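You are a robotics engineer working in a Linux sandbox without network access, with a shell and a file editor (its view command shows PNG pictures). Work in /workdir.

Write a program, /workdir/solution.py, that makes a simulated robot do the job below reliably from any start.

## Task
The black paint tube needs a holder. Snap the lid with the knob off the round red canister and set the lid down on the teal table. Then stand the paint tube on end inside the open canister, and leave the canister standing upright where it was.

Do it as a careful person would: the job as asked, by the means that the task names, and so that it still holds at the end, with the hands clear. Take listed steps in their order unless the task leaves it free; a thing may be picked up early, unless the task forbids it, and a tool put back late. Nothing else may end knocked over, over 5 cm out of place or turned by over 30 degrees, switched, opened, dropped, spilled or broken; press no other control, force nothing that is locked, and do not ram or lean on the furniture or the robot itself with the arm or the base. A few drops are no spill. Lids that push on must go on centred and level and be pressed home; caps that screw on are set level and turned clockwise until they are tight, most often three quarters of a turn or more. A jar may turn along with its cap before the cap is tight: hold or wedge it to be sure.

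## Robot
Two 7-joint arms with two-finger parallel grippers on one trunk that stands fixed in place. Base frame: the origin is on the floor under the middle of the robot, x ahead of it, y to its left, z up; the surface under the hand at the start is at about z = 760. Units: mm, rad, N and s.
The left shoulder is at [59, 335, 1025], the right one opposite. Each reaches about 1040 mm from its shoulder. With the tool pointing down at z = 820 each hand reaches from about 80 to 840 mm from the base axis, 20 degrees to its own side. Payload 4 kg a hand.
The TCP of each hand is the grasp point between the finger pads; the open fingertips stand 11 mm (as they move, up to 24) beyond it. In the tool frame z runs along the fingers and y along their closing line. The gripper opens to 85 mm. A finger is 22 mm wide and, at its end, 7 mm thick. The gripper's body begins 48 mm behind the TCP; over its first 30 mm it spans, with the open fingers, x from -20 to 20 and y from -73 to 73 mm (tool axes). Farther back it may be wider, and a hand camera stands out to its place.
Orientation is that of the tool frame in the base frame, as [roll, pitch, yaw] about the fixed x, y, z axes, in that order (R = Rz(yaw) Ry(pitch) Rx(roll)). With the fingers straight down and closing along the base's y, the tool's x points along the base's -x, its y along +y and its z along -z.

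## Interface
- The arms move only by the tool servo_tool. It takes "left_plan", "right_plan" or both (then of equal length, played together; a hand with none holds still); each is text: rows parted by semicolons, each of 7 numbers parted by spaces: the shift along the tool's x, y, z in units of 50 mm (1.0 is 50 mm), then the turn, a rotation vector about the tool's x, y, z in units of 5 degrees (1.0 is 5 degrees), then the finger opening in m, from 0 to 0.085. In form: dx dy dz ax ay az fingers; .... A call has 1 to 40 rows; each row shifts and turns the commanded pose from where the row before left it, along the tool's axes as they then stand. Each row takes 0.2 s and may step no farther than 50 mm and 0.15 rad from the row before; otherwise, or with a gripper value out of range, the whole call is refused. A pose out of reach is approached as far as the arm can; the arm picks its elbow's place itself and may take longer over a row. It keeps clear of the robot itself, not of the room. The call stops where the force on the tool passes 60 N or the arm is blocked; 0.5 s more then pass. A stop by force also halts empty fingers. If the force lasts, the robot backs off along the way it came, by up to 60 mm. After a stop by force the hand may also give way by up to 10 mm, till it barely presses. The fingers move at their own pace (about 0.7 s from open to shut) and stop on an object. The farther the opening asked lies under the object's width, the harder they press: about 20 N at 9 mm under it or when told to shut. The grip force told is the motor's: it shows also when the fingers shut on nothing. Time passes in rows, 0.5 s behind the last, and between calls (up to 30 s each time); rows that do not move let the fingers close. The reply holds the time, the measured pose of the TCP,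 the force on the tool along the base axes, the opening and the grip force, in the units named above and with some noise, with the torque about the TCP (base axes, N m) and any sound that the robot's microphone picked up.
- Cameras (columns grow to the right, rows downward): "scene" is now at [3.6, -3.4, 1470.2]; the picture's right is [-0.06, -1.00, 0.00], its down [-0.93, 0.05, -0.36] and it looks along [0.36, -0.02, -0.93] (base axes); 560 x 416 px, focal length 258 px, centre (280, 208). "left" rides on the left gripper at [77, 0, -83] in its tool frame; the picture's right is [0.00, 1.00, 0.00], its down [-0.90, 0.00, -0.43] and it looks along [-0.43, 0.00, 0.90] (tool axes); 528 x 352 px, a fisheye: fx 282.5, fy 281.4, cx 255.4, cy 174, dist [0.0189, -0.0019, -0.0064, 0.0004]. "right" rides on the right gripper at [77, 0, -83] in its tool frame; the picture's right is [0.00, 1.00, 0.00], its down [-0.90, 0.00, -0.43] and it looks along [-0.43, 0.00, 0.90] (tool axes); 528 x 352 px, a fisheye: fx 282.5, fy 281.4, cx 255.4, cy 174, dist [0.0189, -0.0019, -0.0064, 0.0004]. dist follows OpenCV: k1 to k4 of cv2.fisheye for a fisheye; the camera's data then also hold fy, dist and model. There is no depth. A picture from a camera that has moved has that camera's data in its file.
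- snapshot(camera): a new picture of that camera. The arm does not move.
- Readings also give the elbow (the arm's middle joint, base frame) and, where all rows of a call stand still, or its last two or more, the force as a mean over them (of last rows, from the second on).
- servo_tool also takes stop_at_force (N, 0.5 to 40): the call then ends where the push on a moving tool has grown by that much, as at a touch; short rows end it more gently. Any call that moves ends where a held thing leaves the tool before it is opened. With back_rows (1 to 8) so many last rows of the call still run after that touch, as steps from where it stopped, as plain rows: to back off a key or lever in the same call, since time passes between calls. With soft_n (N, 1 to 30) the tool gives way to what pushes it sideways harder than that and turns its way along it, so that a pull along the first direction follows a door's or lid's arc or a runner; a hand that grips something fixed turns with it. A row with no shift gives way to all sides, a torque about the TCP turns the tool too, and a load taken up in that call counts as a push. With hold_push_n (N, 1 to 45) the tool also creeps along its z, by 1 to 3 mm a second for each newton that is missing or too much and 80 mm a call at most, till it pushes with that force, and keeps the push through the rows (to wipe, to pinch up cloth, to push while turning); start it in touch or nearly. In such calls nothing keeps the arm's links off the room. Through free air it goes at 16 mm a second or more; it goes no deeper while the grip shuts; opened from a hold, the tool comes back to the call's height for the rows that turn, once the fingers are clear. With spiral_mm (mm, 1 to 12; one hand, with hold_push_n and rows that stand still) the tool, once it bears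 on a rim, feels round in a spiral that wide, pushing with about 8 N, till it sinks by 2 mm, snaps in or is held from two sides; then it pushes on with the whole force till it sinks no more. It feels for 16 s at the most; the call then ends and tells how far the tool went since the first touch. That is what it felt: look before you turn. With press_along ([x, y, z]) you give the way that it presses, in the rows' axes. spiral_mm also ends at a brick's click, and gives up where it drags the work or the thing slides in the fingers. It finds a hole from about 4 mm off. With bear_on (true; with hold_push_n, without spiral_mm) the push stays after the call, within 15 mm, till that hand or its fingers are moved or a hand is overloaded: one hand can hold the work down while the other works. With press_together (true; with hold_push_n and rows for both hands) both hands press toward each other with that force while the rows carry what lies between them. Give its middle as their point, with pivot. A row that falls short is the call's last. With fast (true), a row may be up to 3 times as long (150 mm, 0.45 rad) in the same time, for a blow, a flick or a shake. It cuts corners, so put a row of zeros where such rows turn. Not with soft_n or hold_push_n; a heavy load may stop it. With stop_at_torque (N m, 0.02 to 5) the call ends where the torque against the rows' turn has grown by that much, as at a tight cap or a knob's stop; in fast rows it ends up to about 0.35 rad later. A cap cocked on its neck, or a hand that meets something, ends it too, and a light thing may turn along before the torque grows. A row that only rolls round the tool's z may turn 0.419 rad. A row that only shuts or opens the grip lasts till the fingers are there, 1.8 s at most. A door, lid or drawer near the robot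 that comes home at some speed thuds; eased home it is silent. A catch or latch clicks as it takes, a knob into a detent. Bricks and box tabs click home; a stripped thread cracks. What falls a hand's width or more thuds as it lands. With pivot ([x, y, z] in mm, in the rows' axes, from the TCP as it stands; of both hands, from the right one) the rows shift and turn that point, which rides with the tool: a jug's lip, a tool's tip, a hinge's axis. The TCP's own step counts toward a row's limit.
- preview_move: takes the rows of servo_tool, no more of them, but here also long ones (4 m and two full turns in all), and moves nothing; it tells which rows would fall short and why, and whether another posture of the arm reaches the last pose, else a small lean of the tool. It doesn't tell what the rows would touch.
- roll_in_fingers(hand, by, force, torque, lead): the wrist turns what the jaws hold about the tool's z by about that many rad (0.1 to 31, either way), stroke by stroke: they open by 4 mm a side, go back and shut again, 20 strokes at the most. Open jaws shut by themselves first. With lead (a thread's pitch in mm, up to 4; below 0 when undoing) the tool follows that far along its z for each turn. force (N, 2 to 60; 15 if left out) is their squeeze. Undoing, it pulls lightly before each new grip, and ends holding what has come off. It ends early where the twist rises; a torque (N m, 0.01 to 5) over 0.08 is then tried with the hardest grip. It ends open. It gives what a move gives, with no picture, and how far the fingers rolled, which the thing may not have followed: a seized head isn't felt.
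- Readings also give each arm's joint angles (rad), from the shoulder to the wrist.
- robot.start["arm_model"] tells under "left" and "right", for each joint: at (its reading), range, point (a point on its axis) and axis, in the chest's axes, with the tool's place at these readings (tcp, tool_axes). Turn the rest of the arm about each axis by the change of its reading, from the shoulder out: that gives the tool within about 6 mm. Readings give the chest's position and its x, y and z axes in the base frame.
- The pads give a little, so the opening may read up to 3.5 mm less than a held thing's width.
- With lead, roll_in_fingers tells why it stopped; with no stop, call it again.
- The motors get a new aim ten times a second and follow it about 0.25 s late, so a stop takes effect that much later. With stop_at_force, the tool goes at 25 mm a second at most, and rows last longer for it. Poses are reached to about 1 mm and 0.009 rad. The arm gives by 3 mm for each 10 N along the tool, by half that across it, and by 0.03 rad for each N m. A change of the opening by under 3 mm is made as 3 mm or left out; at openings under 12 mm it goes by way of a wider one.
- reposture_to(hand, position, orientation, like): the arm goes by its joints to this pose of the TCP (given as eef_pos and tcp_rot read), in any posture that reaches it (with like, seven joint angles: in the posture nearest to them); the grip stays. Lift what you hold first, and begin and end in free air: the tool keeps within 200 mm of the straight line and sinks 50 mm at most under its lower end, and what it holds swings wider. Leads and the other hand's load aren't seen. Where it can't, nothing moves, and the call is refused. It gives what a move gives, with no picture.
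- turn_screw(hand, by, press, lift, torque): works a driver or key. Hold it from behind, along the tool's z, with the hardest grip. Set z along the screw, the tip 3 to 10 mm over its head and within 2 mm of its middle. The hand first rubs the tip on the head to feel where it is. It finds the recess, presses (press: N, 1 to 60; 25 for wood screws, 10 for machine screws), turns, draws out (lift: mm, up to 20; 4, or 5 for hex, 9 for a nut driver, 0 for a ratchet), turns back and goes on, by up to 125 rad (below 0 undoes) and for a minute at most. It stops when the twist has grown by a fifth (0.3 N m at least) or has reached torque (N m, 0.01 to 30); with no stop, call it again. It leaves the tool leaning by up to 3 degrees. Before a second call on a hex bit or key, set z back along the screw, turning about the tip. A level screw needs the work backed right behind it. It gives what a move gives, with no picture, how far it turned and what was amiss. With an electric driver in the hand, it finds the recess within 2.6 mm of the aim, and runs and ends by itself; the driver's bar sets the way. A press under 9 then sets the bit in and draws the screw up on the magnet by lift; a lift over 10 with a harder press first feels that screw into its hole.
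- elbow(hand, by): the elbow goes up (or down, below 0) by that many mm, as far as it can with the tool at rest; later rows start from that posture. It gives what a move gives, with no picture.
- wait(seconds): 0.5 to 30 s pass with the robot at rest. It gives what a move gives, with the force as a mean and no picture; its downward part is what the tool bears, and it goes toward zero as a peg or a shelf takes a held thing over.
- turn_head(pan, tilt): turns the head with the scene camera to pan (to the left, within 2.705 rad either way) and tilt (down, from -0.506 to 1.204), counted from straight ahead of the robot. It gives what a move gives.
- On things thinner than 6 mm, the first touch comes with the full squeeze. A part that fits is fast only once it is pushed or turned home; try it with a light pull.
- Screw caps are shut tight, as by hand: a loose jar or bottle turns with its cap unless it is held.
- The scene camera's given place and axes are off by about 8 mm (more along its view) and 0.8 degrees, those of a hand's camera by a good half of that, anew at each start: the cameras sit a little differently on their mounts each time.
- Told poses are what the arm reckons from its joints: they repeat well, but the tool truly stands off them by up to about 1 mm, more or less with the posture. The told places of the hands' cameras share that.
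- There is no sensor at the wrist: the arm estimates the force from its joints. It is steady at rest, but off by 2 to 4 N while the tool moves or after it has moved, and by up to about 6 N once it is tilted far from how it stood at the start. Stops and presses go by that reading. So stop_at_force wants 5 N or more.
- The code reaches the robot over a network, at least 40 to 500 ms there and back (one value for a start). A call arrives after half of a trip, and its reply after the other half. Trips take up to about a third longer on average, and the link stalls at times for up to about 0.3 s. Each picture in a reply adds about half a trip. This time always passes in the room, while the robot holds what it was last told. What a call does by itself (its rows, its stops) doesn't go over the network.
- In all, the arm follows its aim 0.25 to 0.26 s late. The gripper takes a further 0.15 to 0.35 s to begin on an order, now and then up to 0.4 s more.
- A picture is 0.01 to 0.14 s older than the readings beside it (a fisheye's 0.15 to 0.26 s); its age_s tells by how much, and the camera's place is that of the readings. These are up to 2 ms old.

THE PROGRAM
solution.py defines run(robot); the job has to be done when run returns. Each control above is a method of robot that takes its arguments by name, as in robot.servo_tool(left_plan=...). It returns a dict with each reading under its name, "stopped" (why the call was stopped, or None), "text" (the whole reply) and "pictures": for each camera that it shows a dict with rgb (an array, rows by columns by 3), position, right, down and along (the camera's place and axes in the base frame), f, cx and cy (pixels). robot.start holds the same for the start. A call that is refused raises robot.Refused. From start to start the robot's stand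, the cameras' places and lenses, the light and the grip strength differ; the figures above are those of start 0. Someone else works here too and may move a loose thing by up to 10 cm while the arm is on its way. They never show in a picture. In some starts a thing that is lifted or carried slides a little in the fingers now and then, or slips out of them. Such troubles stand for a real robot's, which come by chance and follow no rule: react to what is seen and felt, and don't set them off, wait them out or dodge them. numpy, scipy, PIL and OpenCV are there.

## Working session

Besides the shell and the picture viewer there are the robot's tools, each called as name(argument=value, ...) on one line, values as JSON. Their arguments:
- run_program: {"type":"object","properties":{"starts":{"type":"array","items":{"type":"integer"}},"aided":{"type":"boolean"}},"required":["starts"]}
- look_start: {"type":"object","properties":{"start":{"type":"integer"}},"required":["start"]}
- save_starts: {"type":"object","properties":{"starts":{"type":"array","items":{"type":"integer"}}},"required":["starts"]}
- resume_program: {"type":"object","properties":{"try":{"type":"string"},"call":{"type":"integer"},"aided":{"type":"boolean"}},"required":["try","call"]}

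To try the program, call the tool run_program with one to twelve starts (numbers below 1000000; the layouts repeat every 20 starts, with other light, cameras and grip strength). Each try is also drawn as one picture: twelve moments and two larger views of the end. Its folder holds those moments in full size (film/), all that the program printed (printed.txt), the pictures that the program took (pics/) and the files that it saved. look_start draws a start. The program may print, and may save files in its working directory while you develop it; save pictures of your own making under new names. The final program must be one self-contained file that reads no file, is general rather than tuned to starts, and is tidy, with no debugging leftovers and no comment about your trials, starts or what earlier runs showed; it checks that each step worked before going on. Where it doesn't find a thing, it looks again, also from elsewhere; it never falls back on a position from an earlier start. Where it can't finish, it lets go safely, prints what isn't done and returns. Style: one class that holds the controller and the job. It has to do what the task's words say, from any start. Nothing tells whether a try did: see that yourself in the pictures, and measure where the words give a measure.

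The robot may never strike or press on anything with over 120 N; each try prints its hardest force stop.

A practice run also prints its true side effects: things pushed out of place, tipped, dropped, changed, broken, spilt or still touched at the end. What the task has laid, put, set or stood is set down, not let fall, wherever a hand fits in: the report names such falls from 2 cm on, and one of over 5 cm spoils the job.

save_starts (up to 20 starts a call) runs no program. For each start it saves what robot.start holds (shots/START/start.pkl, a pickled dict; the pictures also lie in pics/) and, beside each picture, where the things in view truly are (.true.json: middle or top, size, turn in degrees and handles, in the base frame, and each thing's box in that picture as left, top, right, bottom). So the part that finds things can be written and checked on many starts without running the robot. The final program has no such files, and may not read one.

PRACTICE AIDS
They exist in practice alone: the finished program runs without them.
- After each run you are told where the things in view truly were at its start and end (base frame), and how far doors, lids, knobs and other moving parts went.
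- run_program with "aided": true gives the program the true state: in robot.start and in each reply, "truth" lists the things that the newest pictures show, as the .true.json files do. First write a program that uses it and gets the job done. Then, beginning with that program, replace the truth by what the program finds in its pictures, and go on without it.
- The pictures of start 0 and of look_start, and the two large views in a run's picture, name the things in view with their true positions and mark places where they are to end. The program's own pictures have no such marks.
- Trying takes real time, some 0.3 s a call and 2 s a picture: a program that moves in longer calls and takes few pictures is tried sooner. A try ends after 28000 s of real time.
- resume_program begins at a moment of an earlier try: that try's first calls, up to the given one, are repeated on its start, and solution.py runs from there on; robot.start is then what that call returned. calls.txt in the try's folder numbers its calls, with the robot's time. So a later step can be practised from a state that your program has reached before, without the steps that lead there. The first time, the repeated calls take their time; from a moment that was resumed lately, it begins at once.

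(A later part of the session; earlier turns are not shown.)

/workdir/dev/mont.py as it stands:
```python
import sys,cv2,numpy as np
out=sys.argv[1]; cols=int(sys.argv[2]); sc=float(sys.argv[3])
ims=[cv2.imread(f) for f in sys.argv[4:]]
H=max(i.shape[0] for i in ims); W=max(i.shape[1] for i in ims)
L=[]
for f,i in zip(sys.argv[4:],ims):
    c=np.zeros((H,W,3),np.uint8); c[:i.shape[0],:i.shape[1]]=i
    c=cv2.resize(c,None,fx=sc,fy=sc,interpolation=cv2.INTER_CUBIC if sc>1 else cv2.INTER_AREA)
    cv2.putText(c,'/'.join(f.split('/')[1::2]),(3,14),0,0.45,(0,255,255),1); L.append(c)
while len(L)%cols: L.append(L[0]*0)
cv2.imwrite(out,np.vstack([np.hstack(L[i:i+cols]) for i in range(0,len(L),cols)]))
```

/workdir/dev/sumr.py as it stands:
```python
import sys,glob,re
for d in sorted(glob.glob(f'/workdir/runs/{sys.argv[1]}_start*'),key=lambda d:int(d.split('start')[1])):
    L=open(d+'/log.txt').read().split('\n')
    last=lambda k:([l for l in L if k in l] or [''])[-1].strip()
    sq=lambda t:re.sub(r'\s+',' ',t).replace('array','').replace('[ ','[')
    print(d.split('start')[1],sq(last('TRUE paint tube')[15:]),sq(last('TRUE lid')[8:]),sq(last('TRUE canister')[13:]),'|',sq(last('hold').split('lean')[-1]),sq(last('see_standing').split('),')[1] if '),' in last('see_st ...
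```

run_program(starts=[13,15,18,19,20,21,22,23,24,25,26,27], aided=true)

```text
start 13: the program ran to its end; ended at 74 s after 54 calls; force stops 0; side effects: none; picture: runs/014_start13/film.png
truly, at the start (base frame, mm): canister middle [370.0, 110.0, 800.0], turned 90.0 degrees; paint tube middle [329.0, -140.0, 775.0], turned 160.0 degrees; box lid middle [570.0, 350.0, 857.0], turned 102.0 degrees; lid middle [370.0, 110.0, 848.0], turned 90.0 degrees; stapler arm middle [369.0, 331.0, 801.0], turned to -0.0 degrees (shut 0.0, open 9.0); gift box middle [570.0, 350.0, 808.0], turned 102.0 degrees; stapler middle [370.0, 330.0, 776.0], turned 110.0 degrees; craft kit in cellophane middle [535.0, -81.0, 765.0], turned 66.0 degrees; craft kit in cellophane middle [554.0, -208.0, 768.0], turned 68.0 degrees; disc sander plug middle [432.0, 600.0, 845.0], turned 90.0 degrees
truly, at the end (base frame, mm): canister middle [370.0, 110.0, 800.0], turned 90.0 degrees; paint tube middle [369.0, 112.0, 833.0], turned -103.0 degrees; oval tin top [370.0, 110.0, 764.0], turned 90.0 degrees; stapler arm middle [369.0, 331.0, 801.0], turned to -0.0 degrees (shut 0.0, open 9.0); stapler middle [370.0, 330.0, 776.0], turned 110.0 degrees; lid middle [549.0, 160.0, 782.0], turned 90.0 degrees; box lid middle [570.0, 350.0, 857.0], turned 102.0 degrees; gift box middle [570.0, 350.0, 808.0], turned 102.0 degrees; paper gift bag middle [462.0, -514.0, 874.0]; paper gift bag middle [558.0, -506.0, 874.0]; paper gift bag middle [484.0, -647.0, 874.0]; paper gift bag middle [558.0, -639.0, 874.0]; craft kit in cellophane middle [535.0, -81.0, 765.0], turned 66.0 degrees; paper gift bag middle [637.0, -508.0, 874.0]; disc sander plug middle [432.0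, 600.0, 845.0], turned 90.0 degrees
truly, parts that move: stapler arm turns from 0 (shut) to 9 (open) degrees: -0 at the start, -0 to -0 on the way, -0 at the end
Done: the lid lies on the table and the paint tube stands in the canister.

start 15: the program ran to its end; ended at 97 s after 54 calls; force stops 0; side effects: none; picture: runs/014_start15/film.png
truly, at the start (base frame, mm): canister middle [370.0, 110.0, 800.0], turned 90.0 degrees; paint tube middle [329.0, -140.0, 775.0], turned 160.0 degrees; box lid middle [570.0, 350.0, 857.0], turned 102.0 degrees; gift box middle [570.0, 350.0, 808.0], turned 102.0 degrees; stapler arm middle [370.0, 331.0, 801.0], turned to -0.0 degrees (shut 0.0, open 9.0); stapler middle [370.0, 330.0, 776.0], turned 110.0 degrees; craft kit in cellophane middle [535.0, -81.0, 765.0], turned 66.0 degrees; lid middle [370.0, 110.0, 848.0], turned 90.0 degrees; disc sander plug middle [432.0, 600.0, 845.0], turned 90.0 degrees; craft kit in cellophane middle [554.0, -208.0, 768.0], turned 68.0 degrees; disc sander cord middle [593.0, 572.0, 768.0]; craft kit in cellophane middle [691.0, -127.0, 771.0], turned 66.0 degrees; craft kit in cellophane middle [677.0, -270.0, 773.0], turned 75.0 degrees; paper gift bag middle [461.0, -514.0, 874.0]
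truly, at the end (base frame, mm): canister middle [370.0, 109.0, 800.0], turned 90.0 degrees; paint tube middle [365.0, 111.0, 833.0], turned -93.0 degrees; oval tin top [370.0, 109.0, 764.0], turned 90.0 degrees; stapler arm middle [370.0, 331.0, 801.0], turned to -0.0 degrees (shut 0.0, open 9.0); stapler middle [370.0, 330.0, 776.0], turned 110.0 degrees; lid middle [545.0, 161.0, 782.0], turned 91.0 degrees; box lid middle [570.0, 350.0, 857.0], turned 102.0 degrees; gift box middle [570.0, 350.0, 808.0], turned 102.0 degrees; paper gift bag middle [461.0, -514.0, 874.0]; paper gift bag middle [558.0, -507.0, 874.0]; paper gift bag middle [484.0, -648.0, 874.0]; paper gift bag middle [558.0, -640.0, 874.0]; craft kit in cellophane middle [535.0, -81.0, 765.0], turned 66.0 degrees; paper gift bag middle [637.0, -509.0, 874.0]; disc sander plug middle [432.0, 600.0, 845.0], turned 90.0 degrees
truly, parts that move: stapler arm turns from 0 (shut) to 9 (open) degrees: -0 at the start, -0 to -0 on the way, -0 at the end
Done: the lid lies on the table and the paint tube stands in the canister.

start 18: the program ran to its end; ended at 82 s after 54 calls; force stops 0; side effects: none; picture: runs/014_start18/film.png
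truly, at the start (base frame, mm): canister middle [320.0, 110.0, 800.0], turned 90.0 degrees; paint tube middle [279.0, -140.0, 775.0], turned 160.0 degrees; oval tin top [320.0, 110.0, 764.0], turned 90.0 degrees; box lid middle [520.0, 350.0, 857.0], turned 102.0 degrees; gift box middle [520.0, 350.0, 808.0], turned 102.0 degrees; stapler arm middle [320.0, 331.0, 801.0], turned to -0.0 degrees (shut 0.0, open 9.0); stapler middle [320.0, 330.0, 776.0], turned 110.0 degrees; lid middle [320.0, 110.0, 848.0], turned 90.0 degrees; craft kit in cellophane middle [485.0, -81.0, 765.0], turned 66.0 degrees; disc sander plug middle [382.0, 600.0, 845.0], turned 90.0 degrees; disc sander cord middle [543.0, 572.0, 768.0]; craft kit in cellophane middle [504.0, -208.0, 768.0], turned 68.0 degrees; craft kit in cellophane middle [641.0, -127.0, 771.0], turned 66.0 degrees; kitchen scale middle [870.0, 280.0, 769.0], turned 94.0 degrees; craft kit in cellophane middle [627.0, -270.0, 773.0], turned 75.0 degrees
truly, at the end (base frame, mm): canister middle [320.0, 109.0, 800.0], turned 90.0 degrees; paint tube middle [315.0, 109.0, 833.0], turned -107.0 degrees; oval tin top [320.0, 109.0, 764.0], turned 90.0 degrees; stapler arm middle [320.0, 331.0, 801.0], turned to -0.0 degrees (shut 0.0, open 9.0); stapler middle [320.0, 330.0, 776.0], turned 110.0 degrees; lid middle [492.0, 163.0, 782.0], turned 90.0 degrees; box lid middle [520.0, 350.0, 857.0], turned 102.0 degrees; gift box middle [520.0, 350.0, 808.0], turned 102.0 degrees; paper gift bag middle [411.0, -514.0, 874.0]; paper gift bag middle [508.0, -507.0, 874.0]; paper gift bag middle [434.0, -648.0, 874.0]; paper gift bag middle [587.0, -509.0, 874.0]; paper gift bag middle [508.0, -640.0, 874.0]; craft kit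 in cellophane middle [485.0, -81.0, 765.0], turned 66.0 degrees; paper gift bag middle [583.0, -643.0, 874.0]; disc sander plug middle [382.0, 600.0, 845.0], turned 90.0 degrees
truly, parts that move: stapler arm turns from 0 (shut) to 9 (open) degrees: -0 at the start, -0 to -0 on the way, -0 at the end
Done: the lid lies on the table and the paint tube stands in the canister.

start 19: the program ran to its end; ended at 79 s after 54 calls; force stops 0; side effects: none; picture: runs/014_start19/film.png
truly, at the start (base frame, mm): canister middle [320.0, 110.0, 800.0], turned 90.0 degrees; paint tube middle [279.0, -140.0, 775.0], turned 160.0 degrees; lid middle [320.0, 110.0, 848.0], turned 90.0 degrees; box lid middle [520.0, 350.0, 857.0], turned 102.0 degrees; stapler arm middle [320.0, 331.0, 801.0], turned to -0.0 degrees (shut 0.0, open 9.0); craft kit in cellophane middle [485.0, -81.0, 765.0], turned 66.0 degrees; gift box middle [520.0, 350.0, 808.0], turned 102.0 degrees; craft kit in cellophane middle [504.0, -208.0, 768.0], turned 68.0 degrees; stapler middle [320.0, 330.0, 776.0], turned 110.0 degrees; craft kit in cellophane middle [641.0, -127.0, 771.0], turned 66.0 degrees; craft kit in cellophane middle [627.0, -270.0, 773.0], turned 75.0 degrees
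truly, at the end (base frame, mm): canister middle [320.0, 109.0, 800.0], turned 90.0 degrees; paint tube middle [318.0, 108.0, 833.0], turned -105.0 degrees; oval tin top [320.0, 109.0, 764.0], turned 90.0 degrees; stapler arm middle [320.0, 331.0, 801.0], turned to -0.0 degrees (shut 0.0, open 9.0); stapler middle [320.0, 330.0, 776.0], turned 110.0 degrees; lid middle [496.0, 160.0, 782.0], turned 90.0 degrees; box lid middle [520.0, 350.0, 857.0], turned 102.0 degrees; gift box middle [520.0, 350.0, 808.0], turned 102.0 degrees; paper gift bag middle [411.0, -514.0, 874.0]; paper gift bag middle [508.0, -507.0, 874.0]; paper gift bag middle [434.0, -648.0, 874.0]; paper gift bag middle [587.0, -509.0, 874.0]; paper gift bag middle [508.0, -640.0, 874.0]; craft kit in cellophane middle [485.0, -81.0, 765.0], turned 66.0 degrees; disc sander plug middle [382.0, 600.0, 845.0], turned 90.0 degrees; paper gift bag middle [583.0, -643.0, 874.0]
truly, parts that move: stapler arm turns from 0 (shut) to 9 (open) degrees: -0 at the start, -0 to -0 on the way, -0 at the end
Done: the lid lies on the table and the paint tube stands in the canister.

start 20: the program ran to its end; ended at 74 s after 54 calls; force stops 0; side effects: none; picture: runs/014_start20/film.png
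truly, at the start (base frame, mm): canister middle [370.0, 60.0, 800.0], turned 90.0 degrees; paint tube middle [329.0, -190.0, 775.0], turned 160.0 degrees; box lid middle [570.0, 300.0, 857.0], turned 102.0 degrees; gift box middle [570.0, 300.0, 808.0], turned 102.0 degrees; stapler arm middle [369.0, 281.0, 801.0], turned to -0.0 degrees (shut 0.0, open 9.0); lid middle [370.0, 60.0, 848.0], turned 90.0 degrees; stapler middle [370.0, 280.0, 776.0], turned 110.0 degrees; craft kit in cellophane middle [535.0, -131.0, 765.0], turned 66.0 degrees; craft kit in cellophane middle [554.0, -258.0, 768.0], turned 68.0 degrees; disc sander plug middle [432.0, 550.0, 845.0], turned 90.0 degrees; disc sander cord middle [593.0, 522.0, 768.0]; craft kit in cellophane middle [691.0, -177.0, 771.0], turned 66.0 degrees; paper gift bag middle [462.0, -564.0, 874.0]; paper gift bag middle [558.0, -556.0, 874.0]; craft kit in cellophane middle [677.0, -320.0, 773.0], turned 75.0 degrees
truly, at the end (base frame, mm): canister middle [370.0, 60.0, 800.0], turned 90.0 degrees; paint tube middle [364.0, 60.0, 833.0], turned -99.0 degrees; oval tin top [370.0, 60.0, 764.0], turned 90.0 degrees; stapler arm middle [369.0, 281.0, 801.0], turned to -0.0 degrees (shut 0.0, open 9.0); stapler middle [370.0, 280.0, 776.0], turned 110.0 degrees; lid middle [543.0, 109.0, 782.0], turned 90.0 degrees; box lid middle [570.0, 300.0, 857.0], turned 102.0 degrees; gift box middle [570.0, 300.0, 808.0], turned 102.0 degrees; paper gift bag middle [462.0, -564.0, 874.0]; paper gift bag middle [558.0, -556.0, 874.0]; paper gift bag middle [484.0, -697.0, 874.0]; craft kit in cellophane middle [535.0, -131.0, 765.0], turned 66.0 degrees; paper gift bag middle [637.0, -558.0, 874.0]; paper gift bag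 middle [558.0, -689.0, 874.0]
truly, parts that move: stapler arm turns from 0 (shut) to 9 (open) degrees: -0 at the start, -0 to -0 on the way, -0 at the end
Done: the lid lies on the table and the paint tube stands in the canister.

start 21: the program ran to its end; ended at 98 s after 70 calls; force stops 0; side effects: none; picture: runs/014_start21/film.png
truly, at the start (base frame, mm): canister middle [420.0, 110.0, 800.0], turned 90.0 degrees; paint tube middle [379.0, -140.0, 775.0], turned 160.0 degrees; box lid middle [620.0, 350.0, 857.0], turned 102.0 degrees; stapler arm middle [419.0, 331.0, 801.0], turned to -0.0 degrees (shut 0.0, open 9.0); lid middle [420.0, 110.0, 848.0], turned 90.0 degrees; stapler middle [420.0, 330.0, 776.0], turned 110.0 degrees; gift box middle [620.0, 350.0, 808.0], turned 102.0 degrees; disc sander plug middle [482.0, 600.0, 845.0], turned 90.0 degrees; craft kit in cellophane middle [585.0, -81.0, 765.0], turned 66.0 degrees; craft kit in cellophane middle [604.0, -208.0, 768.0], turned 68.0 degrees
truly, at the end (base frame, mm): canister middle [420.0, 110.0, 800.0], turned 90.0 degrees; paint tube middle [379.0, -140.0, 775.0], turned 160.0 degrees; oval tin top [420.0, 110.0, 764.0], turned 90.0 degrees; stapler arm middle [419.0, 331.0, 801.0], turned to -0.0 degrees (shut 0.0, open 9.0); stapler middle [420.0, 330.0, 776.0], turned 110.0 degrees; paper gift bag middle [512.0, -514.0, 874.0]; box lid middle [620.0, 350.0, 857.0], turned 102.0 degrees; disc sander plug middle [482.0, 600.0, 845.0], turned 90.0 degrees; gift box middle [620.0, 350.0, 808.0], turned 102.0 degrees; paper gift bag middle [608.0, -506.0, 874.0]; paper gift bag middle [534.0, -647.0, 874.0]; lid middle [535.0, 89.0, 783.0],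 turned -19.0 degrees; paper gift bag middle [608.0, -639.0, 874.0]
truly, parts that move: stapler arm turns from 0 (shut) to 9 (open) degrees: -0 at the start, -0 to -0 on the way, -0 at the end
Setback: what the hand held has slipped out
Setback: the lid was not found
Setback: the lid was not found
Setback: the lid was not found
Setback: the lid was not found
Not done: taking the lid off and setting it on the table; standing the paint tube in the canister.

start 22: the program ran to its end; ended at 77 s after 54 calls; force stops 0; side effects: none; picture: runs/014_start22/film.png
truly, at the start (base frame, mm): canister middle [370.0, 110.0, 800.0], turned 90.0 degrees; paint tube middle [329.0, -140.0, 775.0], turned 160.0 degrees; box lid middle [570.0, 350.0, 857.0], turned 102.0 degrees; stapler arm middle [370.0, 331.0, 801.0], turned to -0.0 degrees (shut 0.0, open 9.0); gift box middle [570.0, 350.0, 808.0], turned 102.0 degrees; lid middle [370.0, 110.0, 848.0], turned 90.0 degrees; stapler middle [370.0, 330.0, 776.0], turned 110.0 degrees; disc sander plug middle [432.0, 600.0, 845.0], turned 90.0 degrees; craft kit in cellophane middle [535.0, -81.0, 765.0], turned 66.0 degrees; craft kit in cellophane middle [554.0, -208.0, 768.0], turned 68.0 degrees; disc sander cord middle [593.0, 572.0, 768.0]
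truly, at the end (base frame, mm): canister middle [370.0, 110.0, 800.0], turned 90.0 degrees; paint tube middle [370.0, 112.0, 833.0], turned -107.0 degrees; oval tin top [370.0, 110.0, 764.0], turned 90.0 degrees; stapler arm middle [370.0, 331.0, 801.0], turned to -0.0 degrees (shut 0.0, open 9.0); stapler middle [370.0, 330.0, 776.0], turned 110.0 degrees; lid middle [545.0, 164.0, 782.0], turned 90.0 degrees; box lid middle [570.0, 350.0, 857.0], turned 102.0 degrees; gift box middle [570.0, 350.0, 808.0], turned 102.0 degrees; paper gift bag middle [461.0, -514.0, 874.0]; paper gift bag middle [558.0, -507.0, 874.0]; paper gift bag middle [484.0, -648.0, 874.0]; paper gift bag middle [558.0, -640.0, 874.0]; craft kit in cellophane middle [535.0, -81.0, 765.0], turned 66.0 degrees; paper gift bag middle [637.0, -509.0, 874.0]; disc sander plug middle [432.0, 600.0, 845.0], turned 90.0 degrees
truly, parts that move: stapler arm turns from 0 (shut) to 9 (open) degrees: -0 at the start, -0 to -0 on the way, -0 at the end
Done: the lid lies on the table and the paint tube stands in the canister.

start 23: the program ran to its end; ended at 86 s after 54 calls; force stops 0; side effects: none; picture: runs/014_start23/film.png
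truly, at the start (base frame, mm): canister middle [320.0, 110.0, 800.0], turned 90.0 degrees; paint tube middle [279.0, -140.0, 775.0], turned 160.0 degrees; box lid middle [520.0, 350.0, 857.0], turned 102.0 degrees; gift box middle [520.0, 350.0, 808.0], turned 102.0 degrees; craft kit in cellophane middle [485.0, -81.0, 765.0], turned 66.0 degrees; stapler arm middle [320.0, 331.0, 801.0], turned to -0.0 degrees (shut 0.0, open 9.0); lid middle [320.0, 110.0, 848.0], turned 90.0 degrees; craft kit in cellophane middle [504.0, -208.0, 768.0], turned 68.0 degrees; stapler middle [320.0, 330.0, 776.0], turned 110.0 degrees; craft kit in cellophane middle [641.0, -127.0, 771.0], turned 66.0 degrees; disc sander plug middle [382.0, 600.0, 845.0], turned 90.0 degrees; craft kit in cellophane middle [627.0, -270.0, 773.0], turned 75.0 degrees; disc sander cord middle [543.0, 572.0, 768.0]; paper gift bag middle [508.0, -507.0, 874.0]
truly, at the end (base frame, mm): canister middle [320.0, 109.0, 800.0], turned 90.0 degrees; paint tube middle [318.0, 111.0, 833.0], turned -103.0 degrees; oval tin top [320.0, 109.0, 764.0], turned 90.0 degrees; stapler arm middle [320.0, 331.0, 801.0], turned to -0.0 degrees (shut 0.0, open 9.0); stapler middle [320.0, 330.0, 776.0], turned 110.0 degrees; lid middle [496.0, 155.0, 782.0], turned 90.0 degrees; box lid middle [520.0, 350.0, 857.0], turned 102.0 degrees; gift box middle [520.0, 350.0, 808.0], turned 102.0 degrees; paper gift bag middle [411.0, -514.0, 874.0]; paper gift bag middle [508.0, -507.0, 874.0]; paper gift bag middle [434.0, -648.0, 874.0]; paper gift bag middle [587.0, -509.0, 874.0]; paper gift bag middle [508.0, -640.0, 874.0]; craft kit in cellophane middle [485.0, -81.0, 765.0], turned 66.0 degrees; disc sander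 plug middle [382.0, 600.0, 845.0], turned 90.0 degrees; paper gift bag middle [583.0, -643.0, 874.0]
truly, parts that move: stapler arm turns from 0 (shut) to 9 (open) degrees: -0 at the start, -0 to -0 on the way, -0 at the end
Done: the lid lies on the table and the paint tube stands in the canister.

start 24: the program ran to its end; ended at 70 s after 54 calls; force stops 0; side effects: none; picture: runs/014_start24/film.png
truly, at the start (base frame, mm): canister middle [370.0, 60.0, 800.0], turned 90.0 degrees; paint tube middle [329.0, -190.0, 775.0], turned 160.0 degrees; lid middle [370.0, 60.0, 848.0], turned 90.0 degrees; box lid middle [570.0, 300.0, 857.0], turned 102.0 degrees; stapler arm middle [369.0, 281.0, 801.0], turned to -0.0 degrees (shut 0.0, open 9.0); stapler middle [370.0, 280.0, 776.0], turned 110.0 degrees; gift box middle [570.0, 300.0, 808.0], turned 102.0 degrees; craft kit in cellophane middle [535.0, -131.0, 765.0], turned 66.0 degrees; craft kit in cellophane middle [554.0, -258.0, 768.0], turned 68.0 degrees; paper gift bag middle [462.0, -564.0, 874.0]; disc sander plug middle [432.0, 550.0, 845.0], turned 90.0 degrees
truly, at the end (base frame, mm): canister middle [370.0, 59.0, 800.0], turned 90.0 degrees; paint tube middle [371.0, 60.0, 833.0], turned -99.0 degrees; oval tin top [370.0, 59.0, 764.0], turned 90.0 degrees; stapler arm middle [369.0, 281.0, 801.0], turned to -0.0 degrees (shut 0.0, open 9.0); stapler middle [370.0, 280.0, 776.0], turned 110.0 degrees; lid middle [544.0, 112.0, 782.0], turned 90.0 degrees; box lid middle [570.0, 300.0, 857.0], turned 102.0 degrees; gift box middle [570.0, 300.0, 808.0], turned 102.0 degrees; paper gift bag middle [462.0, -564.0, 874.0]; paper gift bag middle [558.0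, -556.0, 874.0]; craft kit in cellophane middle [535.0, -131.0, 765.0], turned 66.0 degrees; paper gift bag middle [484.0, -697.0, 874.0]; disc sander plug middle [432.0, 550.0, 845.0], turned 90.0 degrees; paper gift bag middle [637.0, -558.0, 874.0]; paper gift bag middle [558.0, -689.0, 874.0]
truly, parts that move: stapler arm turns from 0 (shut) to 9 (open) degrees: -0 at the start, -0 to -0 on the way, -0 at the end
Done: the lid lies on the table and the paint tube stands in the canister.

start 25: the program ran to its end; ended at 94 s after 54 calls; force stops 0; side effects: none; picture: runs/014_start25/film.png
truly, at the start (base frame, mm): canister middle [420.0, 110.0, 800.0], turned 90.0 degrees; paint tube middle [379.0, -140.0, 775.0], turned 160.0 degrees; box lid middle [620.0, 350.0, 857.0], turned 102.0 degrees; gift box middle [620.0, 350.0, 808.0], turned 102.0 degrees; stapler arm middle [419.0, 331.0, 801.0], turned to -0.0 degrees (shut 0.0, open 9.0); stapler middle [420.0, 330.0, 776.0], turned 110.0 degrees; disc sander plug middle [482.0, 600.0, 845.0], turned 90.0 degrees; lid middle [420.0, 110.0, 848.0], turned 90.0 degrees; craft kit in cellophane middle [585.0, -81.0, 765.0], turned 66.0 degrees; craft kit in cellophane middle [604.0, -208.0, 768.0], turned 68.0 degrees; disc sander cord middle [643.0, 572.0, 768.0]; paper gift bag middle [512.0, -514.0, 874.0]; paper gift bag middle [608.0, -506.0, 874.0]
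truly, at the end (base frame, mm): canister middle [420.0, 110.0, 800.0], turned 90.0 degrees; paint tube middle [415.0, 110.0, 833.0], turned -103.0 degrees; oval tin top [420.0, 110.0, 764.0], turned 90.0 degrees; stapler arm middle [419.0, 331.0, 801.0], turned to -0.0 degrees (shut 0.0, open 9.0); stapler middle [420.0, 330.0, 776.0], turned 110.0 degrees; lid middle [593.0, 160.0, 782.0], turned 90.0 degrees; box lid middle [620.0, 350.0, 857.0], turned 102.0 degrees; gift box middle [620.0, 350.0, 808.0], turned 102.0 degrees; paper gift bag middle [512.0, -514.0, 874.0]; paper gift bag middle [608.0, -506.0, 874.0]; paper gift bag middle [534.0, -647.0, 874.0]; craft kit in cellophane middle [585.0, -81.0, 765.0], turned 66.0 degrees; disc sander plug middle [482.0, 600.0, 845.0], turned 90.0 degrees; paper gift bag middle [608.0, -639.0, 874.0]
truly, parts that move: stapler arm turns from 0 (shut) to 9 (open) degrees: -0 at the start, -0 to -0 on the way, -0 at the end
Done: the lid lies on the table and the paint tube stands in the canister.

start 26: the program ran to its end; ended at 83 s after 54 calls; force stops 0; side effects: none; picture: runs/014_start26/film.png
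truly, at the start (base frame, mm): canister middle [370.0, 110.0, 800.0], turned 90.0 degrees; paint tube middle [329.0, -140.0, 775.0], turned 160.0 degrees; oval tin top [370.0, 110.0, 764.0], turned 90.0 degrees; box lid middle [570.0, 350.0, 857.0], turned 102.0 degrees; gift box middle [570.0, 350.0, 808.0], turned 102.0 degrees; stapler arm middle [369.0, 331.0, 801.0], turned to -0.0 degrees (shut 0.0, open 9.0); stapler middle [370.0, 330.0, 776.0], turned 110.0 degrees; disc sander plug middle [432.0, 600.0, 845.0], turned 90.0 degrees; craft kit in cellophane middle [535.0, -81.0, 765.0], turned 66.0 degrees; lid middle [370.0, 110.0, 848.0], turned 90.0 degrees; craft kit in cellophane middle [554.0, -208.0, 768.0], turned 68.0 degrees; disc sander cord middle [593.0, 572.0, 768.0]; craft kit in cellophane middle [691.0, -127.0, 771.0], turned 66.0 degrees; craft kit in cellophane middle [677.0, -270.0, 773.0], turned 75.0 degrees; paper gift bag middle [462.0, -514.0, 874.0]; paper gift bag middle [558.0, -506.0, 874.0]
truly, at the end (base frame, mm): canister middle [370.0, 109.0, 800.0], turned 90.0 degrees; paint tube middle [366.0, 111.0, 833.0], turned -96.0 degrees; oval tin top [370.0, 109.0, 764.0], turned 90.0 degrees; stapler arm middle [369.0, 331.0, 801.0], turned to -0.0 degrees (shut 0.0, open 9.0); stapler middle [370.0, 330.0, 776.0], turned 110.0 degrees; lid middle [548.0, 156.0, 782.0], turned 90.0 degrees; box lid middle [570.0, 350.0, 857.0], turned 102.0 degrees; gift box middle [570.0, 350.0, 808.0], turned 102.0 degrees; paper gift bag middle [462.0, -514.0, 874.0]; paper gift bag middle [558.0, -506.0, 874.0]; paper gift bag middle [484.0, -647.0, 874.0]; paper gift bag middle [558.0, -639.0, 874.0]; craft kit in cellophane middle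 [535.0, -81.0, 765.0], turned 66.0 degrees; paper gift bag middle [637.0, -508.0, 874.0]; disc sander plug middle [432.0, 600.0, 845.0], turned 90.0 degrees
truly, parts that move: stapler arm turns from 0 (shut) to 9 (open) degrees: -0 at the start, -0 to -0 on the way, -0 at the end
Done: the lid lies on the table and the paint tube stands in the canister.

start 27: the program ran to its end; ended at 78 s after 54 calls; force stops 0; side effects: none; picture: runs/014_start27/film.png
truly, at the start (base frame, mm): canister middle [320.0, 110.0, 800.0], turned 90.0 degrees; paint tube middle [279.0, -140.0, 775.0], turned 160.0 degrees; box lid middle [520.0, 350.0, 857.0], turned 102.0 degrees; gift box middle [520.0, 350.0, 808.0], turned 102.0 degrees; stapler arm middle [320.0, 331.0, 801.0], turned to -0.0 degrees (shut 0.0, open 9.0); lid middle [320.0, 110.0, 848.0], turned 90.0 degrees; stapler middle [320.0, 330.0, 776.0], turned 110.0 degrees; craft kit in cellophane middle [485.0, -81.0, 765.0], turned 66.0 degrees; craft kit in cellophane middle [504.0, -208.0, 768.0], turned 68.0 degrees; disc sander plug middle [382.0, 600.0, 845.0], turned 90.0 degrees; craft kit in cellophane middle [641.0, -127.0, 771.0], turned 66.0 degrees; disc sander cord middle [543.0, 572.0, 768.0]; craft kit in cellophane middle [627.0, -270.0, 773.0], turned 75.0 degrees; paper gift bag middle [508.0, -507.0, 874.0]; paper gift bag middle [411.0, -514.0, 874.0]
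truly, at the end (base frame, mm): canister middle [320.0, 110.0, 800.0], turned 90.0 degrees; paint tube middle [317.0, 114.0, 833.0], turned -93.0 degrees; oval tin top [320.0, 110.0, 764.0], turned 90.0 degrees; stapler arm middle [320.0, 331.0, 801.0], turned to -0.0 degrees (shut 0.0, open 9.0); stapler middle [320.0, 330.0, 776.0], turned 110.0 degrees; lid middle [493.0, 164.0, 782.0], turned 90.0 degrees; box lid middle [520.0, 350.0, 857.0], turned 102.0 degrees; gift box middle [520.0, 350.0, 808.0], turned 102.0 degrees; paper gift bag middle [411.0, -514.0, 874.0]; paper gift bag middle [508.0, -507.0, 874.0]; paper gift bag middle [434.0, -648.0, 874.0]; paper gift bag middle [587.0, -509.0, 874.0]; paper gift bag middle [508.0, -640.0, 874.0]; craft kit in cellophane middle [485.0, -81.0, 765.0], turned 66.0 degrees; disc sander plug middle [382.0, 600.0, 845.0], turned 90.0 degrees; paper gift bag middle [583.0, -643.0, 874.0]
truly, parts that move: stapler arm turns from 0 (shut) to 9 (open) degrees: -0 at the start, -0 to -0 on the way, -0 at the end
Done: the lid lies on the table and the paint tube stands in the canister.
```

```bash
cd /workdir && python3 dev/sumr.py 014; head -60 runs/014_start21/log.txt | cut -c1-260; ls runs/014_start21/pics | head -50
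```

```text
13  [369. 112. 833. 90. -103.]  [549. 160. 782. 0. 90.]  [370. 110. 800. 0. 90.] |  [-0.1 -1.1 57.3]  ([0.1, -1.3, -57.3]  looks 15 fail 0 none 0 letgo 0
15  [365. 111. 833. 90. -93.]  [545. 161. 782. 0. 91.]  [370. 109. 800. 0. 90.] |  [0. -0.5 57.3]  ([-0. , -2.3, -57.2]  looks 15 fail 0 none 0 letgo 0
18  [315. 109. 833. 90. -107.]  [492. 163. 782. 0. 90.]  [320. 109. 800. 0. 90.] |  [0. -0.3 57.3]  ([-0.1, -1.9, -57.3]  looks 15 fail 0 none 0 letgo 0
19  [318. 108. 833. 90. -105.]  [496. 160. 782. 0. 90.]  [320. 109. 800. 0. 90.] |  [0.1 -0.4 57.3]  ([-0.1, -1.3, -57.3]  looks 15 fail 0 none 0 letgo 0
20  [364. 60. 833. 90. -99.]  [543. 109. 782. 0. 90.]  [370. 60. 800. 0. 90.] |  [-0. -0.7 57.3]  ([0.2, -1.6, -57.3]  looks 15 fail 0 none 0 letgo 0
21  [379. -140. 775. 1. 160.]  [535. 89. 783. 164. -19.]  [420. 110. 800. 0. 90.] |  None  looks 29 fail 0 none 24 letgo 5
22  [370. 112. 833. 90. -107.]  [545. 164. 782. 0. 90.]  [370. 110. 800. 0. 90.] |  [0.2 -0.7 57.3]  ([-0.6, -1.7, -57.3]  looks 15 fail 0 none 0 letgo 0
23  [318. 111. 833. 90. -103.]  [496. 155. 782. 0. 90.]  [320. 109. 800. 0. 90.] |  [0.2 -0.6 57.3]  ([-0.2, -2.4, -57.2]  looks 15 fail 0 none 0 letgo 0
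24  [371. 60. 833. 90. -99.]  [544. 112. 782. 0. 90.]  [370. 59. 800. 0. 90.] |  [0.2 -0.4 57.3]  ([-0.1, -1.9, -57.3]  looks 15 fail 0 none 0 letgo 0
25  [415. 110. 833. 90. -103.]  [593. 160. 782. 0. 90.]  [420. 110. 800. 0. 90.] |  [0.1 -1. 57.3]  ([0.3, -1.3, -57.3]  looks 15 fail 0 none 0 letgo 0
26  [366. 111. 833. 90. -96.]  [548. 156. 782. 0. 90.]  [370. 109. 800. 0. 90.] |  [0.1 -0.6 57.3]  ([0.2, -1. , -57.3]  looks 15 fail 0 none 0 letgo 0
27  [317. 114. 833. 90. -93.]  [493. 164. 782. 0. 90.]  [320. 110. 800. 0. 90.] |  [0.2 -0.5 57.3]  ([-0.3, -2. , -57.3]  looks 15 fail 0 none 0 letgo 0
      TRUE canister [420. 110. 800.   0.  90.]
      TRUE paint tube [ 379. -140.  775.    1.  160.]
      TRUE lid [420. 110. 848.   0.  90.]
t=1.0 play [ 466.5  278.6 1071.5] [0.0, -0.0, -1.0] gap 85.2 q [-0.1  0.3 -0.4  1.5  0.1  1.4  2.9] 
t=4.8 play [ 466.5  278.5 1071.4] [0.0, -0.0, -1.0] gap 85.2 q [-0.1  0.3 -0.4  1.5  0.1  1.4  2.9] 
t=7.8 repo [ 349.7  100.3 1080.4] [-0.0, 0.0, -1.0] gap 85.2 q [-0.2  0.3 -1.1  1.6  0.3  1.4  2.2] 
   look 1 cal [0. 0. 0.]
   see_fingertips [ 0.9 -4.  -3.7]
t=8.8 repo [ 349.7  100.2 1080.3] [-0.0, 0.0, -1.0] gap 85.2 q [-0.2  0.3 -1.1  1.6  0.3  1.4  2.2] 
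   look 2 cal [ 0.9 -4.  -3.7]
   see_lid [420. 110. 826.]
t=10.3 repo [ 420.5  110.1 1080. ] [-0.0, 0.0, -1.0] gap 85.2 q [-0.1  0.4 -1.   1.4  0.4  1.5  2.2] 
   look 3 cal [ 0.9 -4.  -3.7]
   see_free_spot [596. 160.]
t=11.8 play [419.7 109.7 949.2] [0.0, 0.0, -1.0] gap 85.2 q [-0.1  0.5 -1.   1.7  0.5  1.1  2.1] 
t=12.6 play [419.6 110.7 941.6] [0.0, -0.0, -1.0] gap 85.2 q [-0.1  0.6 -1.   1.7  0.5  1.1  2.1] 
   look 4 cal [ 0.9 -4.  -3.7]
   see_lid [419.6 110.2 826. ]
t=14.3 play [420.  109.9 913.7] [-0.0, 0.0, -1.0] gap 50.4 q [-0.1  0.6 -0.9  1.8  0.5  1.1  2.1] 
t=16.5 play [419.5 109.6 877.3] [-0.0, 0.0, -1.0] gap 50.4 q [-0.   0.6 -0.9  1.8  0.6  1.   2. ] 
   look 5 cal [ 0.9 -4.  -3.7]
t=18.2 play [419.7 109.7 877.7] [-0.0, 0.0, -1.0] gap 20.4 q [-0.   0.6 -0.9  1.8  0.6  1.   2. ] 
t=19.8 play [419.9 109.5 910.2] [-0.0, 0.0, -1.0] gap 20.4 q [-0.1  0.6 -0.9  1.8  0.5  1.   2.1] ['heard: pop']
      TRUE lid [420. 110. 881.   0.  90.]
t=21.4 play [520.9 138.9 909.6] [0.0, 0.0, -1.0] gap 20.9 q [-0.1  0.7 -0.9  1.5  0.6  1.2  2.3] 
      TRUE lid [521. 137. 880.   7.  90.]
t=22.6 play [535.2 142.2 896.5] [0.0, 0.0, -1.0] gap 0.0 q [-0.1  0.8 -0.8  1.5  0.6  1.2  2.3] ['stopped in row 3 (left hand): the held thing left the tool; the commanded pose is now the measured one']
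      TRUE lid [534. 101. 784. 167. -56.]
LETGO
t=24.9 play [535.1 142.4 970.6] [0.0, 0.0, -1.0] gap 0.0 q [-0.1  0.7 -0.9  1.4  0.5  1.3  2.3] 
      TRUE lid [535.  89. 783. 164. -19.]
t=25.9 play [ 535.   142.1 1019.1] [0.0, -0.0, -1.0] gap 0.0 q [-0.1  0.7 -0.9  1.3  0.5  1.5  2.4] 
t=27.9 play [ 535.1  142.  1019.1] [0.0, -0.0, -1.0] gap 85.2 q [-0.1  0.7 -0.9  1.3  0.5  1.5  2.4] 
t=29.3 repo [ 419.1  110.4 1080.1] [0.0, -0.0, -1.0] gap 85.2 q [-0.1  0.4 -1.   1.4  0.4  1.5  2.2] 
   look 6 cal [ 0.9 -4.  -3.7]
   see_lid None
t=30.9 repo [ 349.3   99.6 1080. ] [0.0, -0.0, -1.0] gap 85.2 q [-0.2  0.3 -1.1  1.6  0.3  1.4  2.2] 
   look 7 cal [ 0.9 -4.  -3.7]
   see_lid None
t=33.8 repo [ 350.  -120.2 1079.8] [-0.0, -0.0, -1.0] gap 85.2 q [ 0.6  0.8 -1.1  1.   0.7  1.7  1.7] 
   look 8 cal [ 0.9 -4.  -3.7]
   see_lid None
t=36.5 repo [ 520.4    0.2 1080.8] [-0.0, 0.0, -1.0] gap 85.2 q [ 0.3  0.7 -0.8  0.8  0.5  1.7  2.3] 
   look 9 cal [ 0.9 -4.  -3.7]
   see_lid None
t=39.5 repo [ 519.8  220.2 1079.7] [0.0, -0.0, -1.0] gap 85.2 q [-0.4  0.6 -1.1  1.2  0.5  1.6  2.5] 
   look 10 cal [ 0.9 -4.  -3.7]
   see_lid None
t=43.1 repo [ 330.   320.2 1079.9] [-0.0, -0.01, -1.0] gap 85.2 q [-1.1  0.7 -2.1  1.8  0.6  1.7  2.1] 
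   look 11 cal [ 0.9 -4.  -3.7]
   see_lid None
LETGO
t=47.0 repo [ 419.7  110.2 1080.3] [-0.0, 0.0, -1.0] gap 85.2 q [-0.1  0.4 -1.   1.4  0.4  1.5  2.2] 
   look 12 cal [ 0.9 -4.  -3.7]
   see_lid None
t=48.7 repo [ 350.2  100.  1079.6] [0.0, 0.0, -1.0] gap 85.2 q [-0.2  0.3 -1.1  1.6  0.3  1.4  2.2] 
   look 13 cal [ 0.9 -4.  -3.7]
   see_lid None
t=51.6 repo [ 349.6 -120.2 1079.9] [-0.0, -0.0, -1.0] gap 85.2 q [ 0.6  0.8 -1.1  1.   0.7  1.7  1.7] 
   look 14 cal [ 0.9 -4.  -3.7]
000_left.json
000_left.png
000_right.json
000_right.png
000_scene.json
000_scene.png
005_left.json
005_left.png
007_left.json
007_left.png
009_left.json
009_left.png
012_left.json
012_left.png
016_left.json
016_left.png
028_left.json
028_left.png
031_left.json
031_left.png
033_left.json
033_left.png
036_left.json
036_left.png
038_left.json
038_left.png
041_left.json
041_left.png
043_left.json
043_left.png
046_left.json
046_left.png
048_left.json
048_left.png
051_left.json
051_left.png
053_left.json
053_left.png
056_left.json
056_left.png
058_left.json
058_left.png
061_left.json
061_left.png
063_left.json
063_left.png
066_left.json
066_left.png
068_left.json
068_left.png
```

View /workdir/runs/014_start21/film.png

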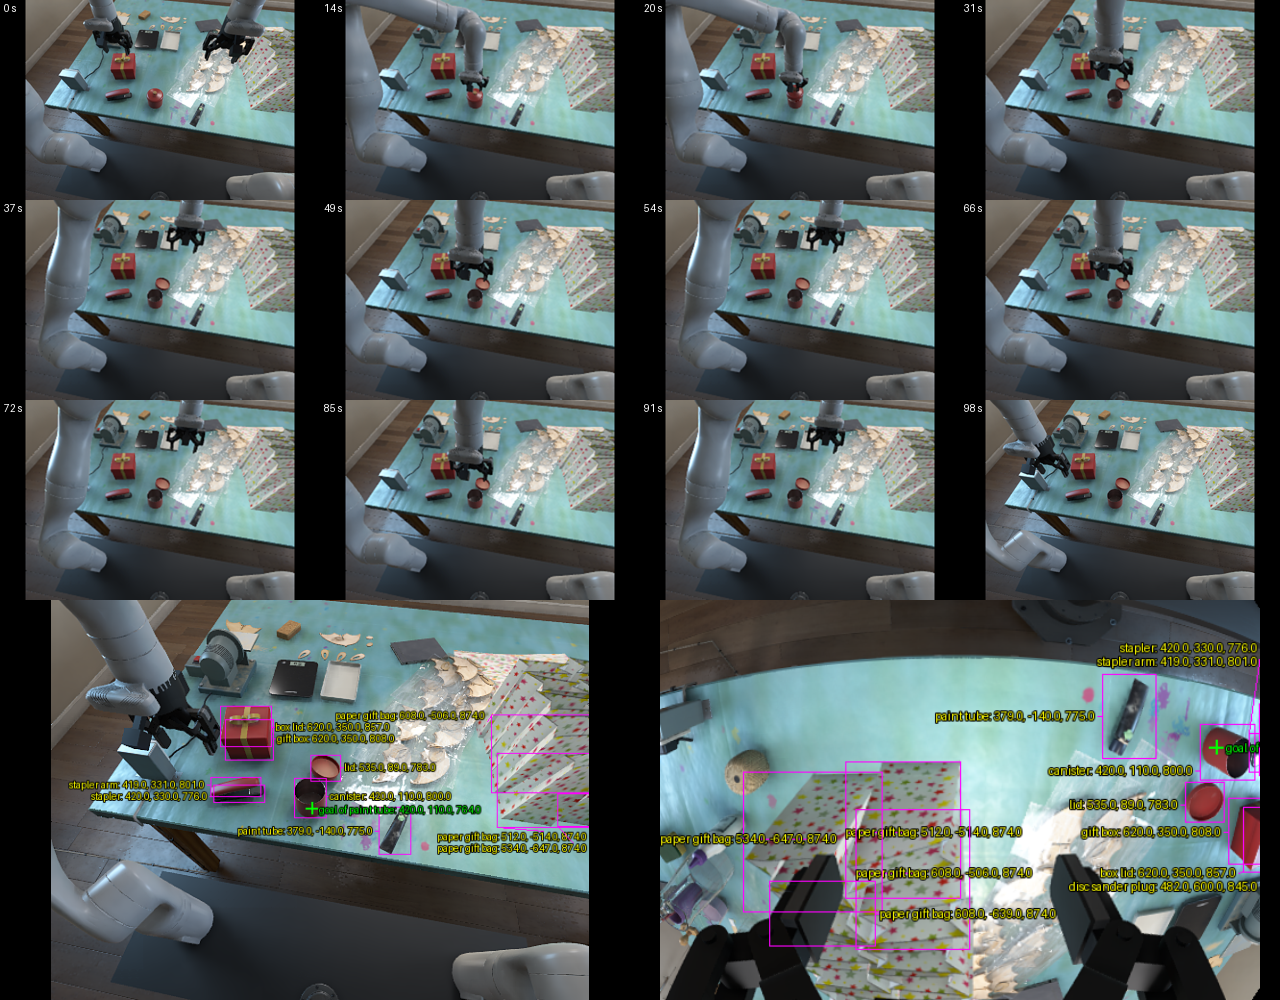

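```bash
cd /workdir && sed -n 1,40p runs/013_start19/log.txt | cut -c1-200 | grep -v look; echo; sed -n 12,45p runs/014_start19/log.txt | cut -c1-200| grep -v look; ls runs/013_start19/pics | grep left.png | head -12; python3 dev/mont.py v/a.png 2 1.3 runs/014_start21/pics/028_left.png runs/014_start21/pics/036_left.png runs/014_start21/pics/038_left.png runs/014_start21/pics/031_left.png
```

```text
      TRUE canister [320. 110. 800.   0.  90.]
      TRUE paint tube [ 279. -140.  775.    1.  160.]
      TRUE lid [320. 110. 848.   0.  90.]
t=1.2 play [ 403.8  221.  1093.6] [0.0, -0.0, -1.0] gap 85.3 q [-0.7  0.5 -1.5  1.6  0.5  1.6  2.3] 
t=5.3 play [ 403.7  221.  1093.6] [0.0, -0.0, -1.0] gap 85.3 q [-0.7  0.5 -1.5  1.6  0.5  1.6  2.3] 
t=7.5 repo [ 350.2   99.9 1080.3] [-0.0, 0.0, -1.0] gap 85.3 q [-0.2  0.3 -1.1  1.6  0.3  1.4  2.2] 
t=8.4 play [ 350.1  100.1 1080.1] [0.0, -0.0, -1.0] gap 85.3 q [-0.2  0.3 -1.1  1.6  0.3  1.4  2.2] 
   see_lid [319.7 108.5 826. ]
t=9.8 play [ 319.2  108.8 1078.8] [0.0, -0.0, -1.0] gap 85.3 q [-0.3  0.2 -1.1  1.7  0.2  1.4  2.2] 
   see_free_spot [496. 160.]
t=11.6 play [319.3 108.  950.4] [-0.0, 0.0, -1.0] gap 85.3 q [-0.1  0.4 -1.   1.9  0.4  1.   2. ] 
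t=12.4 play [319.3 109.  941.6] [-0.0, 0.0, -1.0] gap 85.3 q [-0.1  0.4 -1.   2.   0.4  1.   2. ] 
   see_lid [320.3 108.7 826. ]
t=14.2 play [321.2 108.8 912.6] [0.0, -0.01, -1.0] gap 50.4 q [-0.   0.4 -1.   2.   0.4  0.9  2. ] 
t=16.3 play [320.  108.2 878.3] [-0.0, 0.01, -1.0] gap 50.4 q [ 0.   0.5 -0.9  2.1  0.5  0.8  1.9] 
t=18.3 play [320.1 108.3 878.7] [-0.0, 0.0, -1.0] gap 20.5 q [ 0.   0.5 -0.9  2.1  0.5  0.8  1.9] 
      TRUE canister [320. 109. 800.   0.  90.]
      TRUE lid [320. 109. 848.   0.  90.]
t=19.8 play [320.5 108.1 910.3] [0.0, 0.0, -1.0] gap 20.5 q [-0.   0.4 -1.   2.   0.5  0.9  2. ] ['heard: pop']
      TRUE lid [321. 108. 880.   4.  90.]
t=22.5 play [495.6 161.4 909.2] [0.0, 0.0, -1.0] gap 0.0 q [-0.2  0.7 -0.9  1.6  0.6  1.1  2.3] ['stopped in row 8 (left hand): the held thing left the tool; the commanded pose is now the measured one
      TRUE lid [465. 206. 783. 147. -19.]
LETGO
t=24.7 play [495.1 160.9 969.9] [0.0, 0.0, -1.0] gap 0.0 q [-0.2  0.6 -0.9  1.5  0.5  1.3  2.3] 
      TRUE lid [464. 197. 782. 142. -11.]
t=26.6 play [ 320.3  109.2 1080.5] [0.0, -0.0, -1.0] gap 85.3 q [-0.2  0.2 -1.1  1.6  0.2  1.4  2.2] 
   see_lid None
t=27.9 play [ 350.2   99.4 1079.4] [-0.01, 0.01, -1.0] gap 85.3 q [-0.1  0.3 -1.1  1.6  0.3  1.4  2.2] 
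   see_lid None
t=30.4 play [ 349.6 -120.  1080.7] [0.0, -0.0, -1.0] gap 85.3 q [ 0.6  0.7 -0.9  1.   0.5  1.7  1.8] 
   see_lid None
t=32.8 play [ 520.5    1.1 1080.6] [-0.0, -0.0, -1.0] gap 85.3 q [ 0.3  0.8 -0.9  0.8  0.6  1.7  2.2] 

t=10.1 repo [ 320.2  108.8 1080.3] [0.0, -0.0, -1.0] gap 85.3 q [-0.3  0.2 -1.1  1.6  0.2  1.4  2.2] 
   see_free_spot [496. 160.]
t=11.8 play [318.5 108.3 949.1] [-0.0, 0.0, -1.0] gap 85.3 q [-0.1  0.4 -1.   2.   0.4  1.   2. ] 
t=12.7 play [320.2 109.  941.6] [-0.0, 0.0, -1.0] gap 85.3 q [-0.1  0.4 -1.   2.   0.4  1.   2. ] 
   see_lid [320.2 108.8 826. ]
t=14.6 play [320.1 108.9 913. ] [0.01, -0.01, -1.0] gap 50.4 q [-0.   0.4 -1.   2.   0.4  0.9  2. ] 
t=16.8 play [320.2 108.7 877.7] [-0.0, -0.0, -1.0] gap 50.4 q [ 0.   0.5 -0.9  2.1  0.5  0.8  1.9] 
t=18.7 play [320.2 108.7 878. ] [-0.0, -0.0, -1.0] gap 20.5 q [ 0.   0.5 -0.9  2.1  0.5  0.8  1.9] 
      TRUE canister [320. 109. 800.   0.  90.]
      TRUE lid [320. 109. 848.   0.  90.]
t=20.4 play [320.3 108.8 910.2] [-0.0, -0.0, -1.0] gap 20.5 q [-0.   0.4 -1.   2.   0.4  0.9  2. ] ['heard: pop']
      TRUE lid [320. 109. 880.   0.  90.]
t=22.0 play [421.9 137.4 909.2] [-0.0, 0.01, -1.0] gap 20.5 q [-0.1  0.6 -0.9  1.8  0.5  1.   2.1] 
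      TRUE lid [421. 138. 879.   0.  90.]
t=26.9 play [495.4 159.1 836.5] [-0.0, -0.0, -1.0] gap 20.5 q [-0.1  0.8 -0.8  1.7  0.7  0.9  2.2] 
      TRUE lid [495. 159. 807.   0.  90.]
t=29.9 play [495.9 160.  811.9] [-0.0, -0.0, -1.0] gap 20.5 q [-0.1  0.8 -0.8  1.7  0.7  0.9  2.2] ['stopped in row 11 (left hand): the force on the tool changed by as much as was asked; the commanded
      TRUE lid [496. 160. 782.   0.  89.]
t=32.7 play [496.  160.  811.9] [-0.0, -0.0, -1.0] gap 45.4 q [-0.1  0.8 -0.8  1.7  0.7  0.9  2.2] 
      TRUE lid [496. 160. 782.   0.  90.]
t=34.2 play [495.1 160.8 949.6] [0.0, -0.0, -1.0] gap 45.4 q [-0.2  0.6 -0.9  1.6  0.5  1.2  2.3] 
t=35.6 play [496.1 159.7 949.8] [-0.0, 0.0, -1.0] gap 85.3 q [-0.2  0.6 -0.9  1.6  0.5  1.2  2.3] 
t=36.7 play [496.  159.3 875.6] [-0.0, 0.0, -1.0] gap 85.3 q [-0.1  0.7 -0.8  1.7  0.6  1.   2.2] 
   see_lid [495.9 160.7 760. ]
t=38.5 play [ 496.2  160.2 1020.1] [0.0, -0.0, -1.0] gap 85.3 q [-0.2  0.6 -0.9  1.4  0.5  1.4  2.4] 
t=40.2 repo [ 319.9  108.3 1080.5] [0.0, -0.0, -1.0] gap 85.3 q [-0.3  0.2 -1.1  1.6  0.2  1.4  2.2] 
   see_canister [318.1 108.4 760. ]
t=41.8 repo [ 350.    99.9 1080.2] [-0.0, -0.0, -1.0] gap 85.3 q [-0.2  0.3 -1.1  1.6  0.3  1.4  2.2] 
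000_left.png
006_left.png
008_left.png
012_left.png
015_left.png
024_left.png
026_left.png
029_left.png
031_left.png
033_left.png
036_left.png
038_left.png
```

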